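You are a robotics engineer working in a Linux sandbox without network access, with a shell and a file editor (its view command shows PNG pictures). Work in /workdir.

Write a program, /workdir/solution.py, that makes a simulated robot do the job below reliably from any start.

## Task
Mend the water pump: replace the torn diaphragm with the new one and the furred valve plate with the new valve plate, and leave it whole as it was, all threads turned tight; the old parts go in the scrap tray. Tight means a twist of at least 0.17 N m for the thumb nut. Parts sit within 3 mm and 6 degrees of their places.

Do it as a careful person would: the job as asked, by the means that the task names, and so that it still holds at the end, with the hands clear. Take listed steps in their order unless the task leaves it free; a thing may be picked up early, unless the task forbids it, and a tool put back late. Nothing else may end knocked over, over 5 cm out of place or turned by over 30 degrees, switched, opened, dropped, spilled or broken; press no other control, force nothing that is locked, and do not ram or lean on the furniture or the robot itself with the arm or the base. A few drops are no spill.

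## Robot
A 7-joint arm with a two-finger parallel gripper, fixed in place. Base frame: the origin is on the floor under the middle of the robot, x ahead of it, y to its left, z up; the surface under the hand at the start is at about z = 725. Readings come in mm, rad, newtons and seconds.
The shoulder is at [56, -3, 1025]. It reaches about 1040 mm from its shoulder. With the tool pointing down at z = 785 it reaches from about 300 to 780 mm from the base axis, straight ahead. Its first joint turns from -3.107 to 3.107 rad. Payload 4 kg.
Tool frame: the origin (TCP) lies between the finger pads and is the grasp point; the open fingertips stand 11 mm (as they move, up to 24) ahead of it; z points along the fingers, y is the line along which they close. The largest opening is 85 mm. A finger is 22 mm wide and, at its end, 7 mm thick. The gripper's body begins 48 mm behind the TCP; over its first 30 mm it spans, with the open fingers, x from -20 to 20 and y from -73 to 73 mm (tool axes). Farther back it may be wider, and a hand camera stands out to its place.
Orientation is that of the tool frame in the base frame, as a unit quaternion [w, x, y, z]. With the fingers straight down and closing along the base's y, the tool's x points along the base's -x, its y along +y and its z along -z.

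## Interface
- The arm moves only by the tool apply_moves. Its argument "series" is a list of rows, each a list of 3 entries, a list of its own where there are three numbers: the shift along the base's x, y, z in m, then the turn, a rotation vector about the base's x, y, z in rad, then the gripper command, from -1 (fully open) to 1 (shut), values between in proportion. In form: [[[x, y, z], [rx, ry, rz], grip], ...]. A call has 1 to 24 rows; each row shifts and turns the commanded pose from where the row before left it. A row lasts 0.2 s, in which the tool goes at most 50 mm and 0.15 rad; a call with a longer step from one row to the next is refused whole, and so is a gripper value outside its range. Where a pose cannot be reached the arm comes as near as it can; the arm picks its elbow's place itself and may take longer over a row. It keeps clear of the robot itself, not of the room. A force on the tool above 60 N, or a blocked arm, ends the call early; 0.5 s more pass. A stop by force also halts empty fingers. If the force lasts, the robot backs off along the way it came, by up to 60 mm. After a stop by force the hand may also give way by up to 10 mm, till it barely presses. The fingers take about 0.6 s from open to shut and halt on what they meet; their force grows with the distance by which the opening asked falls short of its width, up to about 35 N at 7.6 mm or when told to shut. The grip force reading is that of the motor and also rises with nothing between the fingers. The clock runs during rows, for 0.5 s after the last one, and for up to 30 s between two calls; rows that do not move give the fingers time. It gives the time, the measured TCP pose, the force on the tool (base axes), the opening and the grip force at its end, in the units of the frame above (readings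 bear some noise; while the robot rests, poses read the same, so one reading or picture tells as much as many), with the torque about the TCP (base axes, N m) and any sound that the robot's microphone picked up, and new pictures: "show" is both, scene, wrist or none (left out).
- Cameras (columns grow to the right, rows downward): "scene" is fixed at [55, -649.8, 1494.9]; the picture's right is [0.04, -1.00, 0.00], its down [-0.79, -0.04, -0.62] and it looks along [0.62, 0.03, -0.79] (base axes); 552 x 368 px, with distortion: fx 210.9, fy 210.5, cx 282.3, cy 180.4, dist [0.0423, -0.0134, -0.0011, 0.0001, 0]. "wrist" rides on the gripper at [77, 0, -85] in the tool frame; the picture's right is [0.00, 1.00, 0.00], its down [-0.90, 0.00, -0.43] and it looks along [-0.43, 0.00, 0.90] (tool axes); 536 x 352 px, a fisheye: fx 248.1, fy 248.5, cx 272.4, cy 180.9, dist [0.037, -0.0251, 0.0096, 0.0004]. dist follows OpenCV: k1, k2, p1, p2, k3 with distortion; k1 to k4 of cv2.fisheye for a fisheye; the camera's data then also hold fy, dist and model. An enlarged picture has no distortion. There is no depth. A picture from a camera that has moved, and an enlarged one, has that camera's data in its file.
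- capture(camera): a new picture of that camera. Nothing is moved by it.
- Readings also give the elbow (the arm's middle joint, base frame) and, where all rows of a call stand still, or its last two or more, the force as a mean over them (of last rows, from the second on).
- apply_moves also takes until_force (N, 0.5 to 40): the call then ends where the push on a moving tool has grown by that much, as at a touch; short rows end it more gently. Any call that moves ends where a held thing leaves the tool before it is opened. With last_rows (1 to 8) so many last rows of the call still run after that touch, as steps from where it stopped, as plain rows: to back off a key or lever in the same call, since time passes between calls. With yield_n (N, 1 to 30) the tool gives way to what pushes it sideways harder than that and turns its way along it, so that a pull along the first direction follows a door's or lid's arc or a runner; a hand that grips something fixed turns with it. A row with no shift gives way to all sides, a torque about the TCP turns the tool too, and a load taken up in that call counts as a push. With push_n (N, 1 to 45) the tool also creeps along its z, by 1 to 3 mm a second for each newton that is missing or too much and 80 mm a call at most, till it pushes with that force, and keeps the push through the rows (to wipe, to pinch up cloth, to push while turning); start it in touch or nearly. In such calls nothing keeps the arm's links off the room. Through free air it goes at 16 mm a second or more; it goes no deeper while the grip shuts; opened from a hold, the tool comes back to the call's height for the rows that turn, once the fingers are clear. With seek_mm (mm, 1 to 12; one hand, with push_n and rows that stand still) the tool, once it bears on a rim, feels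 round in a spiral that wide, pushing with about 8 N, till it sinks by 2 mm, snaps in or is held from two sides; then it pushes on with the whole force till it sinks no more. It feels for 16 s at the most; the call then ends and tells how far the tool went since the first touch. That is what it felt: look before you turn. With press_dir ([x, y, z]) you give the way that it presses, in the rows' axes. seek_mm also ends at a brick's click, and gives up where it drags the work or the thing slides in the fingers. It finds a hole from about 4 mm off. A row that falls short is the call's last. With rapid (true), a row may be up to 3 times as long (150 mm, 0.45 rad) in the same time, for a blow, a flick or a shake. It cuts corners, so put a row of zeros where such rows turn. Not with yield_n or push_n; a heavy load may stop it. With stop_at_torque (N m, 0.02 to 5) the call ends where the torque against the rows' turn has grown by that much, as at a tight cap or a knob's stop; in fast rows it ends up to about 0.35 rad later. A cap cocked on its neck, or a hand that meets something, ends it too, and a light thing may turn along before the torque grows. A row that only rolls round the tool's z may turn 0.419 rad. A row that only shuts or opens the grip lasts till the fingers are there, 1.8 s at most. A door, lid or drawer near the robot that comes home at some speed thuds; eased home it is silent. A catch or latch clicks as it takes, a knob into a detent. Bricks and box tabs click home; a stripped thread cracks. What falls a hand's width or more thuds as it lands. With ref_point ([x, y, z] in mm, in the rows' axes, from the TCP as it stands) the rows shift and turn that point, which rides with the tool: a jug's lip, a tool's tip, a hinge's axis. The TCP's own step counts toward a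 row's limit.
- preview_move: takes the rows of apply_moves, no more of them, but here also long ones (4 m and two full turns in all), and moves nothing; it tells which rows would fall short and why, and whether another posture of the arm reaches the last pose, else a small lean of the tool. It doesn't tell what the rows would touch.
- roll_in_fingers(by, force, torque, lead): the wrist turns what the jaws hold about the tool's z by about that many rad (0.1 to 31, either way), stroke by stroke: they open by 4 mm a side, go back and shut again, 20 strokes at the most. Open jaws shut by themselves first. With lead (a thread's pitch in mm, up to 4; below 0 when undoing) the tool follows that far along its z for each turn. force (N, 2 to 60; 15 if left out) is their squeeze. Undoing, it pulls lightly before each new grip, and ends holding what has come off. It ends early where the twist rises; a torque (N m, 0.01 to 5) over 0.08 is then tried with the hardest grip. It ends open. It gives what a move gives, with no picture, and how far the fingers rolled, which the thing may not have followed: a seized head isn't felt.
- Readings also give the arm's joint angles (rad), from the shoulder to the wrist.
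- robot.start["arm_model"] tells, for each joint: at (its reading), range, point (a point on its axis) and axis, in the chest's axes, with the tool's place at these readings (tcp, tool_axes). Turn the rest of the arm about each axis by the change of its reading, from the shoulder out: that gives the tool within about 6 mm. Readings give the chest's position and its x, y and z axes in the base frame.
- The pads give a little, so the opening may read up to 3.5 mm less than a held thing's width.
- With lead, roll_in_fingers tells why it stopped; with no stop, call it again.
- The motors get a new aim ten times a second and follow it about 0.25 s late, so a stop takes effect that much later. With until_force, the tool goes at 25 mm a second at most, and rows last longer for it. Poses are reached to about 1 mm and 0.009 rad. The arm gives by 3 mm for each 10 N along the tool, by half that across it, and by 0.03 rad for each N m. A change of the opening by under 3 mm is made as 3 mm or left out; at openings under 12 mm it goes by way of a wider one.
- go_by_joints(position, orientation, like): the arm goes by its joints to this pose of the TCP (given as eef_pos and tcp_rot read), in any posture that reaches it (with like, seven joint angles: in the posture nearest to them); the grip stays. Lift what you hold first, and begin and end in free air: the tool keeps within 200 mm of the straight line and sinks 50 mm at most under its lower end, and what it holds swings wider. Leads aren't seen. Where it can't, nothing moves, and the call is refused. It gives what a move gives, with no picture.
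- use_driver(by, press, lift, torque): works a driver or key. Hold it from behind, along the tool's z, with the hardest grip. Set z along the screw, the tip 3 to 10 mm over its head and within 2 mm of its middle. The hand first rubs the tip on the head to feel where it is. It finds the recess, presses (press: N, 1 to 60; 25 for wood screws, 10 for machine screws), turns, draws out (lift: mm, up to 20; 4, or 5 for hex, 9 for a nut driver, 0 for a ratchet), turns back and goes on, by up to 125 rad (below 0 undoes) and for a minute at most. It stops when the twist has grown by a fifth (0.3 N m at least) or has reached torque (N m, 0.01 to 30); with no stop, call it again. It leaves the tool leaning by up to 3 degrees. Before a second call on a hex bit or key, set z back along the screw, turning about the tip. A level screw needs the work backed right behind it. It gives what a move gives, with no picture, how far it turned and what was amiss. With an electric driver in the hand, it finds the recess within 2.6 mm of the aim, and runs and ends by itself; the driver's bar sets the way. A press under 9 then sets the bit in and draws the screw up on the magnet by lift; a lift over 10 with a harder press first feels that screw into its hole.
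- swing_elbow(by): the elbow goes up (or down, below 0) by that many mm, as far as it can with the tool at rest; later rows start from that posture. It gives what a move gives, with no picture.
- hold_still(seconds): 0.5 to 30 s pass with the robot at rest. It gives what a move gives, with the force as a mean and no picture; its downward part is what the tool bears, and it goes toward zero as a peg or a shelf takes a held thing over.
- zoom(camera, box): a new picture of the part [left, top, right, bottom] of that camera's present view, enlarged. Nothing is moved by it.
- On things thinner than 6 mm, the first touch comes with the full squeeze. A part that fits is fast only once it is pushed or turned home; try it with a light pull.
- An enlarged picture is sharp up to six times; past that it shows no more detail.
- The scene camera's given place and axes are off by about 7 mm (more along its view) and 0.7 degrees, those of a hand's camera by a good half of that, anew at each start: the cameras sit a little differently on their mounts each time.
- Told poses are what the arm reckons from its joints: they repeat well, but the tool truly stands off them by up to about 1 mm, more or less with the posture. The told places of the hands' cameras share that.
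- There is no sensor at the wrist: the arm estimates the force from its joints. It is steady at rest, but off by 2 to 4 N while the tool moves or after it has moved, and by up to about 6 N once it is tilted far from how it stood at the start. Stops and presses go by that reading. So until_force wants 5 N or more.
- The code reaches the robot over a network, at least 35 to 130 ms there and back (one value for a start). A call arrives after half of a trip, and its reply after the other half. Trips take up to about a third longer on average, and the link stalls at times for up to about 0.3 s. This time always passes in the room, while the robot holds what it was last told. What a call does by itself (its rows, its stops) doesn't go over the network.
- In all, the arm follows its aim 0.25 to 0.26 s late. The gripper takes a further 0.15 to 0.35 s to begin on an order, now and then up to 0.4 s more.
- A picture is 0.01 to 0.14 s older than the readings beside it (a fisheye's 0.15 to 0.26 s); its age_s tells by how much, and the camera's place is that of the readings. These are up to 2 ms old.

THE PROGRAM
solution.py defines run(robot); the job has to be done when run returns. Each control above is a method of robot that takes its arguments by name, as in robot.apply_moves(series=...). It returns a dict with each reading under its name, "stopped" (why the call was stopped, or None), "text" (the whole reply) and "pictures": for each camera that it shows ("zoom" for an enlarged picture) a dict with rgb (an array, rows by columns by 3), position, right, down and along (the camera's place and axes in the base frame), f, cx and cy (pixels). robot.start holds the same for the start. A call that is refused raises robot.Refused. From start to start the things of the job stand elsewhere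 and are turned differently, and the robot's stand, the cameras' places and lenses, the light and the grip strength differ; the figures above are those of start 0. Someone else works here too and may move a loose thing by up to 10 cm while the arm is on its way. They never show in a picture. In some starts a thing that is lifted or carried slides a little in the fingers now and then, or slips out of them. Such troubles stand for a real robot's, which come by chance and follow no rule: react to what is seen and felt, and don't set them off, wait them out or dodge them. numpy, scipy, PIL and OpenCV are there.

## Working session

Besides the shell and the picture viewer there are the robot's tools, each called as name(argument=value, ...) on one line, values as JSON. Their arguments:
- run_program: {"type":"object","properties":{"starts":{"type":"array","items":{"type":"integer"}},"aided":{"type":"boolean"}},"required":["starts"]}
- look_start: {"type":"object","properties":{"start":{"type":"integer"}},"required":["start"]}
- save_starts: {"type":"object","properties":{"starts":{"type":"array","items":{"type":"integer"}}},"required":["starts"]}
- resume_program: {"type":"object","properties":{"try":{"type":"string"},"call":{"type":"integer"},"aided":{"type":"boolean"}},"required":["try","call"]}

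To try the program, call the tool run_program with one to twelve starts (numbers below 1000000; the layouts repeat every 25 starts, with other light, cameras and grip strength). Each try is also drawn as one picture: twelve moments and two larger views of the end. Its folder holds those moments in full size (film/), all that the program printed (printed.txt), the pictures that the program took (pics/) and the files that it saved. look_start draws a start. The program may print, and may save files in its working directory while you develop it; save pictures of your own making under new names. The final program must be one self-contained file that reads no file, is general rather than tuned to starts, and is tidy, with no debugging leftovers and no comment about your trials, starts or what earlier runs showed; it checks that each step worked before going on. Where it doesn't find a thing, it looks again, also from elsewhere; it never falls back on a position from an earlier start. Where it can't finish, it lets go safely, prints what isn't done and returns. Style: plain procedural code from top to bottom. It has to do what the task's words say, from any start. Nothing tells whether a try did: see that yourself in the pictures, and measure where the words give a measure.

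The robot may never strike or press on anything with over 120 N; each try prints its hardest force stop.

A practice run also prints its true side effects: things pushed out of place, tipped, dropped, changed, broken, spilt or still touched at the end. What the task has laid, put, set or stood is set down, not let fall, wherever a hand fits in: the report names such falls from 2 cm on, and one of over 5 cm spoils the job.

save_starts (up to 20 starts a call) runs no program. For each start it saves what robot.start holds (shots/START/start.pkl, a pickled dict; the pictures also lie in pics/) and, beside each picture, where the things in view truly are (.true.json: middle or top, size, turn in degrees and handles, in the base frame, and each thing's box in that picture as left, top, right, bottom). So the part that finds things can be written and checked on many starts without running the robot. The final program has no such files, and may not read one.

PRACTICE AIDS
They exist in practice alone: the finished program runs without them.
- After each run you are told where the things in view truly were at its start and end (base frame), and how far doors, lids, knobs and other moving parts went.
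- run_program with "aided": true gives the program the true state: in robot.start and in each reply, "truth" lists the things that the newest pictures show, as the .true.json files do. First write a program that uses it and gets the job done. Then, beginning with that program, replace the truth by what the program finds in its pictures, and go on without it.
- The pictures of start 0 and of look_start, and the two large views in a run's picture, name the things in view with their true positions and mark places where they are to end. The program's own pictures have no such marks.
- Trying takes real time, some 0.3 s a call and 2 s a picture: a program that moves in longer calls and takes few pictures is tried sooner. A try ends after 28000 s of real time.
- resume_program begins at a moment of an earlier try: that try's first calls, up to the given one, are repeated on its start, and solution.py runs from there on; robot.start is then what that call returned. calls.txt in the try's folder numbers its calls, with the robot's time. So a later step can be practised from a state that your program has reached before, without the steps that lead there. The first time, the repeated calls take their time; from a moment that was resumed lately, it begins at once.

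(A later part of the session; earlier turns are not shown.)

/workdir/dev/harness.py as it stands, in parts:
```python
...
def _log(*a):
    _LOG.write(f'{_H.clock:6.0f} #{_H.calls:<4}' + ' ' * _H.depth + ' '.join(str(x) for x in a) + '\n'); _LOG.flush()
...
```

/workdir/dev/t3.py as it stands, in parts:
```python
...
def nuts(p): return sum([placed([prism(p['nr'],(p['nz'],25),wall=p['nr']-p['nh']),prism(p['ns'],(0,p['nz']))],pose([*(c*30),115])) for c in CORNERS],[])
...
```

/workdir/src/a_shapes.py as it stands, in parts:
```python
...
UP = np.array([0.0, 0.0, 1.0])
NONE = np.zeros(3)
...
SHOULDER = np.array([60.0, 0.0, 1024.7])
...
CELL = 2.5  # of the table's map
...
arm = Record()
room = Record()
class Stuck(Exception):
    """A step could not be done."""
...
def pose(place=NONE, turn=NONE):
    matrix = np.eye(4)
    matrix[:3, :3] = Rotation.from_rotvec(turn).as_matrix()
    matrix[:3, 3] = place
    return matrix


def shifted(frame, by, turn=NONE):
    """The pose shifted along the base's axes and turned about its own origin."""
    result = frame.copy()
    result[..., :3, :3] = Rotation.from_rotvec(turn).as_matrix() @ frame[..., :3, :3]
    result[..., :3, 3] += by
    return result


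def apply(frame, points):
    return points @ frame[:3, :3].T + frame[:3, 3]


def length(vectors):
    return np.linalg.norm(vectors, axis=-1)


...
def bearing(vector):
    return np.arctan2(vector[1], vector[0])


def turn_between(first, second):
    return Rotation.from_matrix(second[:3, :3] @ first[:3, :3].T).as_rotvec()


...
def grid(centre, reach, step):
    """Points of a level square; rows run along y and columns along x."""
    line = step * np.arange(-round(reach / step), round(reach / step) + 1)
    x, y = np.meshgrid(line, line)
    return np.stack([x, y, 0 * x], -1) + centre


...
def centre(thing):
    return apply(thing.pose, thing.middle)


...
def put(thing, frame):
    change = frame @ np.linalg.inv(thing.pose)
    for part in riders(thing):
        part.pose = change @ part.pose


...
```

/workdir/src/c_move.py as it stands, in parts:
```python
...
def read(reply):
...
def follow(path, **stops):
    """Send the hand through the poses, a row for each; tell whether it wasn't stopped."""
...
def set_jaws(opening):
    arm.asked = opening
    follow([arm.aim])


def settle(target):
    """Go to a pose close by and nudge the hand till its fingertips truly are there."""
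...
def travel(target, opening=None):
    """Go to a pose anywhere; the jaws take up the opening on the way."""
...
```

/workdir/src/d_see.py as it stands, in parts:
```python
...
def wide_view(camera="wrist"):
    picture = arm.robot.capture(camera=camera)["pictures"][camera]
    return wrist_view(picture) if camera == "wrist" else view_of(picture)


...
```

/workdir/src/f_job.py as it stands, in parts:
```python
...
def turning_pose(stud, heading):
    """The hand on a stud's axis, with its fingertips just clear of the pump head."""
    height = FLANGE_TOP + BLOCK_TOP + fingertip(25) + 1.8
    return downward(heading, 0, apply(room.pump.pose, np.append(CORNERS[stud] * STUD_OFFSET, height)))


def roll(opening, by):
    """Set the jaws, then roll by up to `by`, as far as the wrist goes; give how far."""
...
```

```bash
cd /workdir && cat src/e_handle.py
```

```text
# ------------------------------------------------------------------- places

def new_place(base, frames, entry=0.0, lean=0.0):
    """Where a thing may end: any of `frames` on the thing `base`, or on the table.

    It may meet the base from `entry` mm above on; the hand may lean there by `lean`.
    """
    return Record(base=base, frames=np.array(frames), entry=entry, lean=lean)


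def goals_of(place):
    return place.base.pose @ place.frames if place.base else place.frames


def all_round(place=NONE):
    return np.array([pose(place, UP * TURN * k / 24) for k in range(24)])


def spare_place(thing, slope=0.0):
    """A roomy spot of bare table near the pump, for the thing upright or tipped by `slope`."""
    space = room.space
    for other in others(thing):
        space = np.minimum(space, length((room.cells - centre(other))[..., :2]) - other.radius)
    out = length((room.cells - SHOULDER)[..., :2])
    costs = (length(room.cells - room.pump.pose[:3, 3]) - np.minimum(room.space, 110)
             + 8 * np.maximum(thing.radius + 48 - space, 0)
             + 5 * np.maximum(np.abs(out - 530) - 130, 0))
    best = np.unravel_index(costs.argmin(), costs.shape)
    if space[best] < thing.radius + 15:
        raise Stuck(f"there is no room to put the {thing.name} down")
    tipped = pose(turn=[slope, 0, 0])
    lowest = apply(tipped, thing.skin)[:, 2].min()
    stances = tipped @ alike(thing)[::1 if thing.period else 4] if slope else [tipped]
    return new_place(None, [frame @ stance for stance in stances
                            for frame in all_round(room.cells[best] - UP * lowest)], lean=1.05)


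def tray_place(thing):
    """The spots along the tray's middle that leave room for a second disc."""
    slots = [np.array([0, along, TRAY_FLOOR]) for along in (-50, -17, 17, 50)]
    free = [slot for slot in slots
            if all(length(apply(room.tray.pose, slot) - centre(other)) > 62
                   for other in others(thing, room.tray))]
    if not free:
        raise Stuck("there is no room in the scrap tray")
    return new_place(room.tray, np.concatenate([all_round(slot) for slot in free]), 24, 0.7)


def seat_place(thing, seat, tip, lean=0.0):
    """A seat on the pump, reached over a pin or studs that end at the height `tip`."""
    frames = [seat] if thing is room.head else seat @ alike(thing)
    return new_place(room.pump, frames, tip - seat[2, 3], lean)


# ----------------------------------------------------------------- handling

def grasps_of(thing):
    """Poses of the hand in the thing's frame, and by how much each is too shallow."""
    deepest = min(7.5, thing.waist - 1.5)
    grasps, shortfalls = [], []
    for side in thing.sides:
        for lean in np.radians(np.arange(-180, 180, 5)):
            hand = downward(side, lean, UP * thing.waist)
            if tilt(thing.pose @ hand) > np.pi - 1.05:
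                for short in (0, 1.5, 3, 4.5, 6):
                    ahead = deepest - short - fingertip(thing.width)
                    grasps.append(hand @ pose([7 * np.sin(2 * lean), 0, ahead]))
                    shortfalls.append(short)
    return np.array(grasps), np.array(shortfalls)


def hover(thing, hand):
    """The hand drawn back from its grasp till the fingertips are clear above the thing."""
    top = apply(thing.pose, thing.skin)[:, 2].max()
    if over_pump(thing):
        top = max(top, room.table + STUD_TOP)
    below = top + 14 - apply(hand, UP * fingertip(thing.width))[2] + 11 * abs(hand[2, 0])
    return hand @ pose(-UP * below / abs(hand[2, 2]))


def over_pump(thing):
    return length((centre(thing) - centre(room.pump))[:2]) < 50 and centre(thing)[2] > room.table + 60


def crowding(hand, points, solids):
    """A cost for the hand's nearness to things; infinite where it would touch them."""
    there, above, behind = gaps([hand, shifted(hand, UP * 6), hand @ pose(-UP * 30)], points, solids)
    gap = min(above, behind)
    return np.inf if there < 0.8 or gap < 1.5 else 0.04 * max(0, 7 - gap) ** 2


def plan(thing, place):
    """The easiest grasp and goal that take the thing to the place, or None."""
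    goals = goals_of(place)
    if arm.held:
        grasps, costs = np.linalg.inv(arm.in_hand)[None], np.zeros(1)
    else:
        grasps, shortfalls = grasps_of(thing)
        hands = thing.pose @ grasps
        costs = (strain(hands) + 3 * (np.pi - tilt(hands)) ** 2 + 0.1 * shortfalls
                 + 0.03 * length(hands[:, :3, 0] - arm.aim[:3, 0]))
    ends = goals @ grasps[:, None]
    leans = np.pi - tilt(ends)
    costs = costs[:, None] + strain(ends) + 3 * leans ** 2
    costs[leans > place.lean + (0.12 if arm.held else 0.03)] = np.inf
    taking, leaving = skin(hand_shape(thing.width + 14)), skin(hand_shape(thing.width + 8))
    before, after = obstacles(), obstacles(thing)
    at_start = {0: 0.0} if arm.held else {}
    best, least, tried = None, np.inf, 0
    for grasp, goal in zip(*np.unravel_index(np.argsort(costs, axis=None), costs.shape)):
        if costs[grasp, goal] >= least or tried > 1000:
            break
        if grasp not in at_start:
            at_start[grasp] = crowding(thing.pose @ grasps[grasp], taking, before)
        cost = costs[grasp, goal] + at_start[grasp]
        if cost < least:
            tried += 1
            cost += crowding(ends[grasp, goal], leaving, after)
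        if cost < least:
            best, least = Record(grasp=grasps[grasp], goal=goals[goal]), cost - 0.02
    return best


def view_in_hand(thing):
    """A close picture of the held thing, with the hand's frame as its base frame."""
    view = close_view(centre(thing), 0.95 * thing.radius + 8)
    view.frame = arm.camera @ arm.mount
    view.screens = hand_shape(arm.opening)
    return view


def fit_in_hand(thing, view, slides=(0,), pivots=(0,)):
    waist = apply(arm.first_hold, UP * thing.waist)
    guesses = [pose(waist - slide * arm.hand[2, :3], [0, pivot, 0]) @ pose(-waist) @ arm.first_hold
               for slide in slides for pivot in pivots]
    return best_fit(view, thing.shape, guesses, 0, (0.7, 0.3, 3, 0.01, 0.08, 0.02))


def take_hold(thing):
    """Shut the fingers on the thing and note how it sits; tell whether it sits well."""
    set_jaws(0)
    if not -5 < arm.opening - thing.width < 3:
        return False
    view = view_in_hand(thing)
    held = np.linalg.inv(view.hand) @ thing.pose
    held[1, 3] -= apply(held, UP * thing.waist)[1]
    play = (3, 0.3, 1.5, 0.1, 0.1, 0.1) if thing.askew else (3, 0.2, 0, 0, 0, 0.02)
    fit = best_fit(view, thing.shape, [shifted(held, [x, 0, 0]) for x in range(-6, 7)], 0, play)
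    if fit.share < thing.sure - 0.2 or abs((fit.pose - held)[0, 3]) > 4.5:
        return False
    arm.held, thing.mounted = thing, False
    arm.in_hand = arm.first_hold = fit.pose
    arm.first_fit = fit_in_hand(thing, view)
    return True


def check_hold(thing):
    """See how the thing has slid in the fingers since they shut; tell whether it shows."""
    view = view_in_hand(thing)
    fit = fit_in_hand(thing, view, np.arange(-2, 13))
    if fit.share < 0.7 * arm.first_fit.share:
        fit = fit_in_hand(thing, view, np.arange(-2, 13), np.arange(-0.6, 0.7, 0.1))
    if fit.share < 0.5 * arm.first_fit.share:
        return False
    arm.in_hand = fit.pose @ np.linalg.inv(arm.first_fit.pose) @ arm.first_hold
    thing.pose = arm.hand @ arm.in_hand
    return True


def lift(thing):
    """Draw the held thing straight up, off any pin or stud; tell whether it came freely."""
    lowest = apply(thing.pose, thing.skin)[:, 2].min()
    by = max(8, room.table + STUD_TOP + 4 - lowest) if over_pump(thing) else 8
    return rise(by, 4, until_force=15)


def let_go(thing):
    """Open the fingers and draw them back from the thing."""
    arm.held = None
    set_jaws(thing.width + 8)
    back = hover(thing, arm.aim)
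    follow(way(arm.aim, back, 12) + [back])


def pick(thing, place):
    """Take the thing up in a grasp that suits the place; tell whether that worked."""
    choice = plan(thing, place)
    if not choice:
        return False
    travel(hover(thing, thing.pose @ choice.grasp), thing.width + 14)
    expected = centre(thing)
    if not refresh(thing):
        find(thing, expected, thing.askew)
        return False
    choice = plan(thing, place)
    if not choice or length(centre(thing) - expected) > 3:
        return False
    hand = thing.pose @ choice.grasp
    if length(turn_between(arm.aim, hand)) > 0.3:
        travel(hover(thing, hand))
    if not glide(hand @ pose(-UP * 2), 3.5, until_force=6):
        glide(hover(thing, hand), 12)
        return False
    settle(hand)
    if take_hold(thing) and (lift(thing) or lift(thing)):
        return True
    if arm.held:
        glide(hand, 2, until_force=6)
    let_go(thing)
    return False


def lower(thing, goal, entry):
    """Lower the held thing to the goal by feel; tell whether it got there."""
    hand = goal @ np.linalg.inv(arm.in_hand)
    settle(shifted(hand, UP * (entry + 3)))
    for force in (6, 8, 12):
        rise(hand[2, 3] - 5 - arm.aim[2, 3], 1.5, until_force=force)
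        left = thing.pose[2, 3] - goal[2, 3]
        if left < 2.2:
            return True
        if left > entry - 3 and force > 6:
            break
    rise(hand[2, 3] + entry + 14 - arm.aim[2, 3], 4)
    return False


def bring(thing, place):
    """Carry the held thing to the place and lower it there; tell whether it sits."""
    misses = 0
    for _ in range(10):
        choice = plan(thing, place)
        if not choice:
            return False
        travel(shifted(choice.goal @ choice.grasp, UP * (place.entry + 14)))
        if place.base:
            expected = centre(place.base)
            if not watch(place.base):
                return False
            if length(centre(place.base) - expected) > 5:
                continue
        if not check_hold(thing) and place.base is room.pump:
            return False
        choice = plan(thing, place)
        aside = 1.5 * level(2.4 * misses) if misses > 1 else NONE
        if choice and lower(thing, shifted(choice.goal, aside), max(place.entry, 4)):
            return True
        misses += 1
        if place.base is not room.pump and misses > 1:
            break
    return False


def watch(base):
    """Make sure of the pump or the tray from where the hand is; tell whether it shows."""
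    top = apply(base.pose, 1.6 * base.middle)
    return (refresh(base, close_view(top, 0.85 * base.radius if base is room.tray else 72))
            or refresh(base, close_view(top, base.radius + 30), 40))


def set_aside(thing, slope=0.0):
    """Put the held thing down on a spare spot of the table."""
    for _ in range(4):
        place = spare_place(thing, slope)
        if bring(thing, place):
            let_go(thing)
            return
        room.space[length(room.cells - place.frames[0][:3, 3]) < 50] = 0
    raise Stuck(f"the {thing.name} could not be put down")


def fetch(thing, place_for):
    """Take the thing to its place and hold it there, whatever befalls it on the way.

    Where no one grasp suits both ends, it is put down and taken anew in between.
    """
    for _ in range(16):
        try:
            place = place_for(thing)
            if plan(thing, place) and not (thing.askew and place.base is room.pump):
                if not (arm.held or pick(thing, place)):
                    continue
                if bring(thing, place):
                    return
                set_aside(thing)
                if place.base:
                    find_again(place.base)
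                continue
            slopes = [slope for slope in (0.0, thing.lying) if plan(thing, spare_place(thing, slope))]
            if not slopes:
                raise Stuck(f"the hand can't get at the {thing.name}")
            if arm.held or pick(thing, spare_place(thing, slopes[0])):
                set_aside(thing, slopes[0])
                lay_flat(thing, room.table, slopes[0] == 0)
        except Slipped:
            find(thing, centre(thing), fallen=True)
    raise Stuck(f"the {thing.name} could not be brought to its place")


def lay_flat(thing, height, flat=True):
    """Note that the thing, let go, now stands flat at that height, or that it doesn't."""
    thing.askew = not flat
    if flat:
        thing.pose = pose([*thing.pose[:2, 3], height], UP * bearing(thing.pose[:3, 0]))


def find_again(base):
    """Make sure, from higher up, of where the pump or the tray stands."""
    place = centre(base)
    if base is room.tray:
        find(base, place)
        return
    for aside in (np.pi, 1.7, -1.7):
        if look_from(place + 80 * level(bearing(place - SHOULDER) + aside) + UP * 330, place):
            view = close_view(place, 220)
            guesses = [shifted(base.pose, shift, UP * angle) for angle in np.arange(-0.6, 0.7, 0.1)
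                       for shift in grid(NONE, 80, 80).reshape(-1, 3)]
            fit = best_fit(view, whole_shape(base), guesses, 40, play_of(base))
            if fit.share > base.sure:
                put(base, fit.pose)
                return
    raise Stuck("the pump is nowhere to be seen")


def move(thing, place_for):
    """Take the thing to its place, let go, and see that it lies there as it should."""
    for _ in range(4):
        fetch(thing, place_for)
        let_go(thing)
        place = place_for(thing)
        lay_flat(thing, goals_of(place)[0][2, 3])
        if sits(thing, place):
            thing.mounted = place.base is room.pump
            return
    raise Stuck(f"the {thing.name} does not sit in its place")


def sits(thing, place):
    """Look at the thing just let go; tell whether it is level and at its goal."""
    on_pump = place.base is room.pump
    view = close_view(centre(thing), 68 if on_pump else thing.radius + 12)
    if on_pump:
        refresh(room.pump, view)
    fit = best_fit(view, thing.shape, [thing.pose], 8, (3, 3, 2, 0.04, 0.04, 0.1),
                   solids_of(others(thing)))
    if fit.share < thing.sure:
        find(thing, centre(thing), fallen=True)
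        return False
    if tilt(fit.pose) > 0.07 or abs(fit.pose[2, 3] - thing.pose[2, 3]) > 2.5:
        thing.pose, thing.askew = fit.pose, True
        return False
    refresh(thing, view)
    if place.base is room.tray:
        return in_tray(thing)
    return not on_pump or any(length((goal - thing.pose)[:3, 3]) < 2.4
                              and length(turn_between(goal, thing.pose)) < 0.07
                              for goal in goals_of(place))


def in_tray(thing):
    inside = apply(np.linalg.inv(room.tray.pose) @ thing.pose, thing.skin)
    return np.all(np.abs(inside) < (52, 90, 30))
```

```bash
cd /workdir && cat src/f_job.py dev/harness.py dev/build.sh dev/lg.sh
```

```text
# --------------------------------------------------------------- thumb nuts

def stud_seat(stud, up=0.0):
    """A nut's frame on the pump, `up` mm short of tight."""
    return pose([*CORNERS[stud] * STUD_OFFSET, FLANGE_TOP + BOSS_TOP + up])


def turning_pose(stud, heading):
    """The hand on a stud's axis, with its fingertips just clear of the pump head."""
    height = FLANGE_TOP + BLOCK_TOP + fingertip(25) + 1.8
    return downward(heading, 0, apply(room.pump.pose, np.append(CORNERS[stud] * STUD_OFFSET, height)))


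def roll(opening, by):
    """Set the jaws, then roll by up to `by`, as far as the wrist goes; give how far."""
    by = np.clip(by, -WRIST_STOP - arm.roll, WRIST_STOP - arm.roll)
    arm.asked = opening
    path = [shifted(arm.aim, NONE, UP * by * part)
            for part in np.linspace(0, 1, int(abs(by) / 0.41) + 2)]
    if not follow(path + path[-1:] * 3):
        raise Stuck("the hand met something while turning a thumb nut")
    for _ in range(4):
        if length(turn_between(arm.hand, arm.aim)) < 0.06:
            break
        follow([arm.aim])
    return abs(by)


def unscrew(nut, stud):
    """Turn a nut off its stud, and end holding it."""
    heading = bearing(centre(nut) - SHOULDER) - 2.4
    for _ in range(4):
        travel(shifted(turning_pose(stud, heading), UP * 22), nut.width + 12)
        expected = centre(nut)
        if not watch(room.pump):
            find_again(room.pump)
        elif length(centre(nut) - expected) < 3 and glide(
                shifted(turning_pose(stud, heading), UP), 3.5, until_force=6):
            break
    else:
        raise Stuck("the fingers do not get round a thumb nut")
    settle(turning_pose(stud, heading))
    to_go = (THREAD_TURNS + 0.9) * TURN
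    for _ in range(30):
        roll(nut.width + 8, -TURN)
        to_go -= roll(0, to_go)
        if to_go < 0.1:
            start = arm.aim
            if rise(9, 1, until_force=7):
                nut.pose = shifted(room.pump.pose @ stud_seat(stud, THREAD_LENGTH), UP * 9)
                return
            glide(start, 3)
            to_go = 1.8 * TURN
    raise Stuck("a thumb nut does not come off")


def take_off(nut, stud):
    """Unscrew a nut and stand it on the table."""
    unscrew(nut, stud)
    nut.mounted, nut.askew = False, True
    if not take_hold(nut):
        if arm.opening > nut.width - 7:
            rise(-12, 1.5, until_force=6)
            let_go(nut)
        find(nut, centre(nut), fallen=True)
    move(nut, spare_place)


def mean_twist():
    return np.mean([read(arm.robot.hold_still(seconds=0.5))["ft_torque"][2] for _ in range(8)])


def tighten(nut, stud):
    """Turn down the nut that the hand holds on a stud, till it bears the twist asked for."""
    arm.held, nut.mounted = None, True
    rise(-0.7)
    to_go = (THREAD_TURNS + 0.12) * TURN - roll(0, -TURN)
    set_jaws(nut.width + 8)
    settle(turning_pose(stud, bearing(arm.aim[:3, 0])))
    for _ in range(30):
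        if arm.roll - to_go < -WRIST_STOP:
            roll(nut.width + 8, TURN)
        to_go -= roll(0, -to_go)
        if arm.opening < nut.width - 7:
            raise Slipped
        if to_go < 0.1:
            twist = mean_twist()
            set_jaws(nut.width + 8)
            twist -= mean_twist()
            if twist > TIGHT:
                nut.pose, nut.askew = room.pump.pose @ stud_seat(stud), False
                return
            to_go = 0.35 if twist > TIGHT / 2 else 2.0
    raise Stuck("a thumb nut does not get tight")


def is_down(nut):
    """Whether the nut is seen to bear on the pump head."""
    view = close_view(apply(room.pump.pose, UP * STUD_TOP), 70)
    if not refresh(room.pump, view):
        return False
    fit = best_fit(view, nut.shape, [shifted(nut.pose, UP * up) for up in range(8)], 0,
                   (0.3, 0.3, 3, 0.01, 0.01, 0), solids_of(others(nut)))
    return fit.share > nut.sure - 0.1 and abs(fit.pose[2, 3] - nut.pose[2, 3]) < 2


def put_on(nut, stud):
    """Set a nut on a stud and turn it tight."""
    for _ in range(3):
        fetch(nut, lambda part: seat_place(part, stud_seat(stud, THREAD_LENGTH), STUD_TOP))
        try:
            tighten(nut, stud)
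        except Slipped:
            find(nut, centre(nut), fallen=True)
            continue
        let_go(nut)
        if not is_down(nut):
            raise Stuck("a thumb nut is tight without being down")
        return
    raise Stuck("a thumb nut does not stay on its stud")


# ------------------------------------------------------------------ the job

def begin(robot):
    """Note the arm's state, and list the pump as it is put together."""
    vars(arm).update(robot=robot, held=None, asked=WIDEST, mount=np.eye(4))
    read(robot.start)
    arm.aim = arm.hand
    arm.camera = np.linalg.inv(arm.hand) @ view_of(robot.start["pictures"]["wrist"]).told
    room.things, room.tint = [], np.array([0.15, 0.23, 4.85])
    set_table(ROUGH_TABLE)
    red = (0.66, -0.19, 0.3)
    room.pump = new_thing("pump", MOTOR_SHAPE, red, 30, TURN / 2, sure=0.38, pose=np.eye(4))
    room.head = new_thing("pump head", HEAD_SHAPE, red, 30, TURN / 2, 34, 41.5, sure=0.4,
                          sides=(TURN / 4, -TURN / 4), pose=pose(UP * FLANGE_TOP), mounted=True)
    room.nuts = [new_thing("thumb nut", NUT_SHAPE, (0.1, 0.65, 0.36), 25, 0, 24.5, 20,
                           lying=1.32, pose=stud_seat(stud), mounted=True) for stud in range(4)]
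    room.tray = new_thing("scrap tray", TRAY_SHAPE, (0.0, 0.8, 0.28), 130, TURN / 2, sure=0.38)


def scrap(disc, height):
    """Take the uppermost disc out of the pump and lay it in the tray; give its seat."""
    seat = pose(UP * height)
    top = apply(room.pump.pose, UP * height)
    for aside in (np.pi, 1.7, -1.7):
        if not look_from(top + 35 * level(bearing(top - SHOULDER) + aside) + UP * 210, top):
            continue
        disc.pose = room.pump.pose @ seat
        view = close_view(top, 68)
        if not refresh(room.pump, view):
            find_again(room.pump)
            continue
        fit = best_fit(view, disc.shape, [room.pump.pose @ seat @ spin for spin in spins(disc)], 3,
                       play_of(disc), solids_of(others(disc)))
        if fit.share > disc.sure:
            disc.pose, disc.mounted = fit.pose, True
            spin = bearing(fit.pose[:3, 0]) - bearing(room.pump.pose[:3, 0])
            move(disc, tray_place)
            return pose(UP * height, UP * spin)
    raise Stuck(f"the {disc.name} is not to be seen in the pump")


def mend(to_do):
    """Do the steps of the job, striking each off `to_do` when it is done."""
    new_diaphragm = new_disc("new diaphragm", 10, (0.42, 0.53, 0.25))
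    new_plate = new_disc("new valve plate", 12, (-0.72, -0.72, 0.45))
    old_diaphragm = new_disc("torn diaphragm", 10, (-0.14, -0.16, 0.13))
    old_plate = new_disc("furred valve plate", 12, (-0.14, -0.16, 0.13))

    find_pump()
    feel_height()
    calibrate()
    map_table()
    for thing in (room.tray, new_diaphragm, new_plate):
        find(thing, centre(room.pump))
    to_do.pop(0)

    for stud, nut in enumerate(room.nuts):
        take_off(nut, stud)
    move(room.head, spare_place)
    to_do.pop(0)

    old_diaphragm.pose, old_diaphragm.mounted = room.pump.pose @ pose(UP * FLANGE_TOP), True
    plate_seat = scrap(old_plate, FLANGE_TOP + 10)
    diaphragm_seat = scrap(old_diaphragm, FLANGE_TOP)
    to_do.pop(0)

    move(new_diaphragm, lambda disc: seat_place(disc, diaphragm_seat, PIN_TOP, 0.3))
    move(new_plate, lambda disc: seat_place(disc, plate_seat, PIN_TOP, 0.3))
    to_do.pop(0)

    move(room.head, lambda head: seat_place(head, pose(UP * FLANGE_TOP), STUD_TOP))
    to_do.pop(0)

    for stud, nut in enumerate(room.nuts):
        put_on(nut, stud)
    to_do.pop(0)


def withdraw():
    """Put down what is still held, and take the hand up and clear of the work."""
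    thing = arm.held
    try:
        if thing:
            set_aside(thing)
    except (Stuck, Slipped):
        if arm.held:
            arm.held = None
            rise(room.table - arm.aim[2, 3], 3, until_force=6)
    if arm.asked == 0:
        set_jaws(min(WIDEST, arm.opening + 8))
    glide(raised(arm.aim, room.table + 320), 20)


def run(robot):
    to_do = ["find the pump, the new parts and the scrap tray",
             "take off the thumb nuts and the pump head",
             "lay the old valve plate and diaphragm in the scrap tray",
             "fit the new diaphragm and valve plate",
             "put the pump head back",
             "put the thumb nuts back and turn them tight"]
    begin(robot)
    try:
        mend(to_do)
        print("The pump is mended.")
    except (Stuck, robot.Refused) as trouble:
        print(f"Stopped: {trouble}. Not done: {'; '.join(to_do)}.")
    withdraw()


# ======================================================== development harness
import time as _time, pickle as _pickle, traceback as _tb
_LOG = open('log.txt', 'w'); _H = Record(depth=0, clock=0, calls=0, truth=[], pics=0, t0=_time.time(), picks=0, fits=[], drop=None, dropped=0)
np.set_printoptions(precision=1, suppress=True, linewidth=200)
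def _log(*a):
    _LOG.write(f'{_H.clock:6.0f} #{_H.calls:<4}' + ' ' * _H.depth + ' '.join(str(x) for x in a) + '\n'); _LOG.flush()
class _Robot:
    def __init__(s, r): s.r = r; s.start = r.start; s.Refused = r.Refused; _H.truth = r.start.get('truth', [])
    def __getattr__(s, n):
        def call(**kw):
            r = getattr(s.r, n)(**kw); _H.calls += 1; _H.clock = r.get('clock', _H.clock); _H.truth = r.get('truth', _H.truth)
            if r.get('stopped') and 'as much as was asked' not in r['stopped']: _log('!STOP', r['stopped'][:150], r.get('ft_force'))
            for k in r:
                if any(w in k for w in ('sound', 'heard', 'microphone', 'thud')): _log('!SOUND', k, r[k])
            if 'ft_force' in r and length(np.array(r['ft_force'])) > 16: _log('!FORCE', r['ft_force'], r['eef_pos'])
            for p in r.get('pictures', {}).values(): p['call'] = _H.calls
            return r
        return call
def _true(thing):
    if thing.pose is None: return 'nopose'
    name = {'pump': 'pump motor', 'scrap tray': 'scrap'}.get(thing.name, thing.name); c = centre(thing)
    ts = [t for t in _H.truth if t['name'] == name]
    s = f'at{c} tilt{np.degrees(tilt(thing.pose)):.0f}'
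    if not ts: return s
    t = min(ts, key=lambda t: length(np.array(t.get('centre', t.get('top'))) - c)); e = c - t.get('centre', t.get('top'))
    y = np.degrees(wrapped(bearing(thing.pose[:3, 0]) - np.radians(t['yaw']), thing.period)) if thing.period else 0
    return s + f" err{e} dyaw{y:.1f} truetilt{t.get('tilt')}"
def _fmt(x):
    if isinstance(x, Record): return getattr(x, 'name', None) or (f'fit{x.share:.2f}' if hasattr(x, 'share') else '')
    if isinstance(x, (float, np.floating)): return f'{x:.2f}'
    if isinstance(x, (bool, np.bool_, int, str)): return str(x)
    if isinstance(x, np.ndarray) and x.shape == (3,): return str(x)
    if isinstance(x, list) and len(x) < 14: return '[' + ' '.join(_fmt(y) for y in x) + ']'
    return ''
def _hand():
    return f'hand{arm.hand[:3, 3]} lean{180 - np.degrees(tilt(arm.hand)):.0f} j7={arm.roll:.2f} w={arm.opening}'
def _wrap(name, enter=False, extra=None):
    f = globals()[name]
    def g(*a, **k):
        if enter: _log('>', name, *[_fmt(x) for x in a])
        _H.depth += 1; t = _time.time(); n = len(_H.fits)
        try: r = f(*a, **k)
        except Exception as e: _H.depth -= 1; _log('<', name, 'RAISED', repr(e), _hand()); raise
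        _H.depth -= 1
        th = [x for x in a if isinstance(x, Record) and hasattr(x, 'name')]
        _log('<' if enter else '-', name, *[_fmt(x) for x in a], '=', _fmt(r), *([_true(th[0])] if th and name not in ('plan', 'fits_at', 'sightings') else []), extra(r, *a) if extra else '', '' if enter or name == 'fits_at' else ' '.join(_H.fits[n:]), f'{_time.time() - t:.0f}s' if _time.time() - t > 6 else '')
        return r
    globals()[name] = g
_best_fit = best_fit
def best_fit(view, *a, **k):
    r = _best_fit(view, *a, **k); _H.fits.append(f"q{r.share:.2f}@{view.picture.get('call')}")
    with open('fits.pkl', 'ab') as f: _pickle.dump((view.picture.get('call'), view.frame, arm.opening, a[0], a[1][:1], a[2:], k, r, _H.truth), f)
    return r
def _plan_info(r, thing, place):
    if not r: return 'NONE'
    a, b = thing.pose @ r.grasp, r.goal @ r.grasp
    return f'lean {180 - np.degrees(tilt(a)):.0f}>{180 - np.degrees(tilt(b)):.0f} roll {posture(a)[2]:.1f}>{posture(b)[2]:.1f} goal{r.goal[:3, 3]}'
for _n in ('find_pump', 'find', 'take_off', 'move', 'scrap', 'put_on', 'pick', 'bring', 'set_aside', 'find_again', 'unscrew', 'tighten', 'withdraw'): _wrap(_n, True)
for _n in ('spot_pump', 'fits_at', 'refresh', 'sits', 'is_down', 'check_hold', 'mean_twist'): _wrap(_n)
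for _n in ('lower', 'take_hold', 'lift'): _wrap(_n, extra=lambda r, *a: _hand())
_wrap('plan', extra=_plan_info)
_wrap('feel_height', extra=lambda r: f'table {room.table:.1f}')
_wrap('calibrate', extra=lambda r: f'{_true(room.pump)} mount {arm.mount[:3, 3]} {np.degrees(turn_between(np.eye(4), arm.mount)) * 10}')
def _map_info(r):
    im = np.dstack([np.clip(room.space * 2, 0, 255), room.top * 100, (distance(room.furniture[1:], room.cells + UP * 10) < 0) * 255]).astype(np.uint8); cv2.imwrite('map.png', im)
    return [(s.frame[:3, 3], s.half, round(np.degrees(bearing(s.frame[:3, 0])))) for s in room.furniture[1:]], [(t['centre'], t['yaw']) for t in _H.truth if t['name'] == 'leaflet']
_wrap('map_table', extra=_map_info)
_run = run
def run(robot):
    try: _run(_Robot(robot))
    except Exception: _log(_tb.format_exc()); print('CRASH', _tb.format_exc()[-300:])
    _log('END', f'{_time.time() - _H.t0:.0f}s real')
cd /workdir
if [ "$1" = final ]; then cat src/*.py > solution.py; else cat src/*.py dev/harness.py $2 > solution.py; fi
python3 -m py_compile solution.py
sed -E 's/ +/ /g; s/\[ /[/g; s/\. /.0 /g; s/ \]/]/g; s/ tilt0//; s/ truetilt0//; s/ dyaw0.0//; s/thumb nut/nut/; s/ = True/ ok/; s/ lean0//'
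```

```bash
cd /workdir; cat dev/x_short.py; cat dev/e7.py | head -120
```

```text
def take_off(nut, stud):
    a, b = room.things[7:9]
    move(a, tray_place); move(b, tray_place)
    raise Stuck('short test')
def run(robot):
    init(robot); S['scene'] = robot.start['pictures']['scene']; t0 = time.time()
    U = np.array([1, -1, 0]) / 2**.5; V = np.array([1, 1, 0]) / 2**.5; UP = np.array([0, 0, 1.])
    P = np.array(truth(robot.start, 'pump head')[0]['centre']); P = U * round(P @ U / 5) * 5 + V * round(P @ V / 5) * 5
    N = P - 30 * U - 30 * V
    def b(r): return (r['ft_torque'][2], [x[1] for x in tr(r, 'thumb nut', N)], [x[1] for x in tr(r, 'pump head')], round(np.degrees(np.arctan2(*quat_R(r['tcp_rot'])[1::-1, 0]))), r['stopped'], [(k, v) for k, v in r.items() if 'sound' in k or 'heard' in k or 'rolled' in k])
    r = go(N + UP * 905, hand(az(N)), g=gcmd(36)); print(list(r)); r = zoom_at('wrist', N + UP * 860, 60, 'a'); print(list(r))
    zoom_at('scene', N + UP * 960, 120, 'grip')
    r = robot.preview_move(series=[[[0.5, -0.5, 0], [0, 0, 0], 0]]); print({k: v for k, v in r.items() if k != 'truth'})
    r = robot.preview_move(series=[[[0.0, -0.01, 0], [0, 0, 0], 0]]); print({k: v for k, v in r.items() if k != 'truth'})
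    fine(N + UP * 882.3); cap('wrist', 'w'); r = grip(0); print(b(r), r['grasp_force'])
    for tq in [0.2, 0.3, 0.4, 0.5]:
        r = rows([(Z3, Z3, 1)] + [(Z3, [0, 0, 0.2], 1)] * 5); print('loose', b(r))
        r = sync(robot.roll_in_fingers(by=4, force=20, lead=1.0, torque=tq)); print(tq, b(r), r['clock'])
        S['g'] = gcmd(36); go(N + UP * 882.3, hand(az(N)))
    r = rows([(Z3, Z3, 1)] + [(Z3, [0, 0, 0.15], 1)] * 4); print('loose', b(r))
    out = []
    for i in range(30):
        r = rows([(Z3, [0, 0, -0.035], 1)]); x = b(r); out.append(x[:4] + tuple(y for y in x[4:] if y))
    print(str(out).replace(' ', '').replace('.0]', ']'))
    grip(40)
```

```bash
cd /workdir && ls runs/009_start1 runs/010_start0; tail -60 runs/010_start0/log.txt | sh dev/lg.sh | cut -c1-160 | tail -50
```

```text
runs/009_start1:
a.pkl
a.png
calls.txt
film
film.png
grip.pkl
grip.png
log.txt
pics
printed.txt
solution.py
w.pkl
w.png

runs/010_start0:
calls.txt
film
film.png
fits.pkl
log.txt
map.png
pics
printed.txt
solution.py
 944 #376 - mean_twist = 0.14 
 956 #385 - mean_twist = -0.15 21s
 966 #394 - mean_twist = -0.05 
 984 #404 - mean_twist = 0.28 23s
 994 #413 - mean_twist = 0.13 
 1005 #422 - mean_twist = -0.10 19s
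 1015 #431 - mean_twist = -0.07 
 1028 #440 - mean_twist = -0.04 23s
 1038 #449 - mean_twist = -0.03 
 1055 #459 - mean_twist = 0.02 24s
 1066 #468 - mean_twist = -0.11 
 1077 #477 - mean_twist = -0.17 24s
 1087 #486 - mean_twist = -0.11 
 1100 #495 - mean_twist = 0.06 25s
 1111 #504 - mean_twist = 0.08 
 1128 #514 - mean_twist = 0.10 27s
 1138 #523 - mean_twist = 0.11 
 1151 #532 - mean_twist = -0.10 24s
 1161 #541 - mean_twist = -0.05 
 1178 #551 - mean_twist = 0.02 27s
 1188 #560 - mean_twist = 0.04 
 1201 #569 - mean_twist = 0.01 24s
 1212 #578 - mean_twist = 0.01 
 1228 #588 - mean_twist = -0.20 25s
 1239 #597 - mean_twist = -0.02 
 1252 #606 - mean_twist = -0.14 23s
 1262 #615 - mean_twist = -0.07 
 1279 #625 - mean_twist = -0.03 27s
 1290 #634 - mean_twist = 0.02 
 1302 #643 - mean_twist = -0.15 24s
 1313 #652 - mean_twist = -0.00 
 1330 #662 - mean_twist = -0.11 26s
 1340 #671 - mean_twist = -0.05 
 1353 #680 - mean_twist = -0.04 22s
 1363 #689 - mean_twist = 0.10 
 1380 #699 - mean_twist = -0.16 26s
 1390 #708 - mean_twist = -0.09 
 1403 #717 - mean_twist = -0.09 23s
 1413 #726 - mean_twist = -0.06 
 1430 #736 - mean_twist = -0.11 26s
 1441 #745 - mean_twist = -0.04 
 1454 #754 - mean_twist = -0.16 27s
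 1464 #763 - mean_twist = -0.14 
 1481 #773 - mean_twist = -0.05 28s
 1492 #782 - mean_twist = 0.05 
 1492 #782 < tighten RAISED Stuck('a nut does not get tight') hand[471.4 -455.5 883.0] j7=0.59 w=32.5
 1492 #782 < put_on RAISED Stuck('a nut does not get tight') hand[471.4 -455.5 883.0] j7=0.59 w=32.5
 1492 #782 > withdraw
 1494 #783 < withdraw = 
 1494 #783 END 2445s real
```

```bash
cd /workdir && cat > dev/x_tight.py <<'EOF'
def _tt(name, near=None):
    ts = [t for t in _H.truth if t['name'] == name]
    return min(ts, key=lambda t: 0 if near is None else length(np.array(t['centre']) - near)) if ts else None
def mend(to_do):
    t = _tt('pump head'); put(room.pump, pose([*t['centre'][:2], 725], UP * np.radians(t['yaw'])))
    top = apply(room.pump.pose, UP * 130)
    room.cells = grid(top * (1, 1, 0) + UP * 725, 550, CELL)
    stud = min(range(4), key=lambda k: length(centre(room.nuts[k]) - SHOULDER)); nut = room.nuts[stud]; N = centre(nut)
    heading = bearing(N - SHOULDER)
    travel(shifted(turning_pose(stud, heading), UP * 22), nut.width + 12)
    settle(turning_pose(stud, heading)); wide_view()
    def yaw(): return _tt('thumb nut', N)['yaw']
    def st(): return f"nut{yaw():.0f} lag{np.degrees(turn_between(arm.aim, arm.hand)[2]):.1f} j7={arm.roll:.2f} head{_tt('pump head')['yaw']:.0f}"
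    def tw(n=6):
        v = [read(arm.robot.hold_still(seconds=0.5))['ft_torque'][2] for _ in range(n)]; return f'{np.mean(v):.2f}{v}'
    def loosen():
        roll(nut.width + 8, -arm.roll); roll(0, 0.8); _log('loose', st(), tw())
    def creep(step, n, still=0):
        follow([shifted(arm.aim, NONE, -UP * step * k) for k in range(1, n + 1)] + [shifted(arm.aim, NONE, -UP * step * n)] * still)
    _log('start', st())
    for rep in range(2):
        loosen(); roll(0, -2); _log('fast', st(), tw(), st()); set_jaws(nut.width + 8); _log(' open', st(), tw())
    for step, n in ((0.2, 8), (0.1, 16), (0.06, 24)):
        loosen(); creep(step, n); _log('creep', step, st(), tw(), st()); set_jaws(nut.width + 8); _log(' open', st(), tw())
    loosen(); roll(0, -2); _log('fast', st(), tw())
    for step, n in ((0.02, 8), (0.01, 10), (0.035, 1), (0.035, 1), (0.035, 6)):
        creep(step, n); _log(' then creep', step, n, st(), tw())
    r = read(arm.robot.hold_still(seconds=5)); _log('long hold', r['ft_torque'], r['text'][:600])
    r = read(arm.robot.hold_still(seconds=5)); _log('long hold', r['ft_torque'])
    r = read(arm.robot.hold_still(seconds=5)); _log('long hold', r['ft_torque'])
    set_jaws(nut.width + 8); _log(' open', st(), tw())
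    for tq in (0.22, 0.22, 0.25, 0.25):
        loosen()
        for rep in range(2):
            t0 = _H.clock
            r = read(arm.robot.roll_in_fingers(by=3, force=30, lead=1.0, torque=tq)); arm.aim = arm.hand; arm.asked = arm.opening
            _log('rif', tq, st(), f'{_H.clock - t0:.0f}s', r['eef_pos'], r['grip_width'], [(k, v) for k, v in r.items() if 'rolled' in k], r['text'][:200] if rep == 0 and tq == 0.25 else '')
        arm.asked = nut.width + 8
        settle(turning_pose(stud, heading))
    set_jaws(nut.width + 8)
    raise Stuck('test')
EOF
sh dev/build.sh dev dev/x_tight.py
```

```text
(no output)
```

run_program(starts=[0,5,28,1], aided=true)

```text
start 0: the program ran to its end; ended at 411 s after 228 calls; force stops 0; side effects: none; picture: runs/011_start0/film.png
truly, at the start (base frame, mm): new diaphragm middle [389.0, -599.0, 730.0], turned -156.0 degrees; new valve plate middle [450.0, -671.0, 731.0], turned -175.0 degrees; pump head middle [470.0, -499.0, 832.0], turned -135.0 degrees; thumb nut middle [470.0, -456.0, 852.0], turned -135.0 degrees; thumb nut middle [513.0, -499.0, 852.0], turned -135.0 degrees; thumb nut middle [428.0, -499.0, 852.0], turned -135.0 degrees; thumb nut middle [470.0, -541.0, 852.0], turned -135.0 degrees; scrap top [258.0, -711.0, 729.0], turned -135.0 degrees; pump motor middle [470.0, -499.0, 788.0], turned -135.0 degrees
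truly, at the end (base frame, mm): new diaphragm middle [389.0, -599.0, 730.0], turned -156.0 degrees; new valve plate middle [450.0, -671.0, 731.0], turned -175.0 degrees; pump head middle [470.0, -498.0, 832.0], turned -135.0 degrees; thumb nut middle [470.0, -456.0, 852.0], turned -145.0 degrees; thumb nut middle [513.0, -498.0, 852.0], turned -135.0 degrees; thumb nut middle [428.0, -499.0, 852.0], turned -135.0 degrees; thumb nut middle [470.0, -541.0, 852.0], turned -135.0 degrees; scrap top [258.0, -711.0, 729.0], turned -135.0 degrees; pump motor middle [470.0, -498.0, 788.0], turned -135.0 degrees; leaflet middle [606.0, -813.0, 858.0], turned -139.0 degrees
Stopped: test. Not done: find the pump, the new parts and the scrap tray; take off the thumb nuts and the pump head; lay the old valve plate and diaphragm in the scrap tray; fit the new diaphragm and valve plate; put the pump head back; put the thumb nuts back and turn them tight.

start 5: the program ran to its end; ended at 395 s after 233 calls; force stops 0; side effects: none; picture: runs/011_start5/film.png
truly, at the start (base frame, mm): new diaphragm middle [274.0, -629.0, 730.0], turned 30.0 degrees; new valve plate middle [429.0, -728.0, 731.0], turned -124.0 degrees; pump head middle [400.0, -569.0, 832.0], turned -135.0 degrees; thumb nut middle [400.0, -527.0, 852.0], turned -135.0 degrees; thumb nut middle [442.0, -569.0, 852.0], turned -135.0 degrees; thumb nut middle [357.0, -569.0, 852.0], turned -135.0 degrees; thumb nut middle [400.0, -612.0, 852.0], turned -135.0 degrees; scrap top [187.0, -781.0, 729.0], turned -135.0 degrees
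truly, at the end (base frame, mm): new diaphragm middle [274.0, -629.0, 730.0], turned 30.0 degrees; new valve plate middle [429.0, -728.0, 731.0], turned -124.0 degrees; pump head middle [400.0, -569.0, 832.0], turned -135.0 degrees; thumb nut middle [400.0, -527.0, 852.0], turned -145.0 degrees; thumb nut middle [442.0, -569.0, 852.0], turned -135.0 degrees; thumb nut middle [357.0, -569.0, 852.0], turned -135.0 degrees; thumb nut middle [399.0, -612.0, 852.0], turned -135.0 degrees; scrap top [187.0, -781.0, 729.0], turned -135.0 degrees; pump motor middle [400.0, -569.0, 788.0], turned -135.0 degrees; leaflet middle [560.0, -858.0, 858.0], turned -130.0 degrees
Stopped: test. Not done: find the pump, the new parts and the scrap tray; take off the thumb nuts and the pump head; lay the old valve plate and diaphragm in the scrap tray; fit the new diaphragm and valve plate; put the pump head back; put the thumb nuts back and turn them tight.

start 28: the program ran to its end; ended at 406 s after 231 calls; force stops 0; side effects: none; picture: runs/011_start28/film.png
truly, at the start (base frame, mm): new diaphragm middle [188.0, -549.0, 730.0], turned 49.0 degrees; new valve plate middle [560.0, -361.0, 731.0], turned 155.0 degrees; pump head middle [435.0, -463.0, 832.0], turned -135.0 degrees; thumb nut middle [435.0, -421.0, 852.0], turned -135.0 degrees; thumb nut middle [477.0, -463.0, 852.0], turned -135.0 degrees; thumb nut middle [392.0, -463.0, 852.0], turned -135.0 degrees; thumb nut middle [435.0, -506.0, 852.0], turned -135.0 degrees; scrap top [330.0, -673.0, 729.0], turned 97.0 degrees
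truly, at the end (base frame, mm): new diaphragm middle [188.0, -549.0, 730.0], turned 49.0 degrees; new valve plate middle [560.0, -361.0, 731.0], turned 155.0 degrees; pump head middle [434.0, -463.0, 832.0], turned -135.0 degrees; thumb nut middle [434.0, -421.0, 852.0], turned -138.0 degrees; thumb nut middle [477.0, -463.0, 852.0], turned -135.0 degrees; thumb nut middle [392.0, -463.0, 852.0], turned -135.0 degrees; thumb nut middle [435.0, -505.0, 852.0], turned -135.0 degrees; scrap top [330.0, -673.0, 729.0], turned 97.0 degrees; pump motor middle [434.0, -463.0, 788.0], turned -135.0 degrees; scrap tray middle [330.0, -673.0, 739.0], turned 97.0 degrees; leaflet middle [564.0, -757.0, 858.0], turned -135.0 degrees
Stopped: test. Not done: find the pump, the new parts and the scrap tray; take off the thumb nuts and the pump head; lay the old valve plate and diaphragm in the scrap tray; fit the new diaphragm and valve plate; put the pump head back; put the thumb nuts back and turn them tight.

start 1: the program ran to its end; ended at 409 s after 233 calls; force stops 0; side effects: none; picture: runs/011_start1/film.png
truly, at the start (base frame, mm): new diaphragm middle [252.0, -616.0, 730.0], turned -115.0 degrees; new valve plate middle [193.0, -519.0, 731.0], turned -74.0 degrees; pump head middle [364.0, -534.0, 832.0], turned -135.0 degrees; thumb nut middle [364.0, -491.0, 852.0], turned -135.0 degrees; thumb nut middle [407.0, -534.0, 852.0], turned -135.0 degrees; thumb nut middle [322.0, -534.0, 852.0], turned -135.0 degrees; thumb nut middle [364.0, -576.0, 852.0], turned -135.0 degrees; scrap top [152.0, -746.0, 729.0], turned -135.0 degrees; pump motor middle [364.0, -534.0, 788.0], turned -135.0 degrees; scrap tray middle [152.0, -746.0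, 739.0], turned -135.0 degrees
truly, at the end (base frame, mm): new diaphragm middle [252.0, -616.0, 730.0], turned -115.0 degrees; new valve plate middle [193.0, -519.0, 731.0], turned -74.0 degrees; pump head middle [364.0, -534.0, 832.0], turned -135.0 degrees; thumb nut middle [364.0, -491.0, 852.0], turned -145.0 degrees; thumb nut middle [406.0, -533.0, 852.0], turned -135.0 degrees; thumb nut middle [321.0, -534.0, 852.0], turned -135.0 degrees; thumb nut middle [364.0, -576.0, 852.0], turned -135.0 degrees; scrap top [152.0, -746.0, 729.0], turned -135.0 degrees; pump motor middle [364.0, -534.0, 788.0], turned -135.0 degrees; leaflet middle [512.0, -759.0, 858.0], turned -124.0 degrees
Stopped: test. Not done: find the pump, the new parts and the scrap tray; take off the thumb nuts and the pump head; lay the old valve plate and diaphragm in the scrap tray; fit the new diaphragm and valve plate; put the pump head back; put the thumb nuts back and turn them tight.
```

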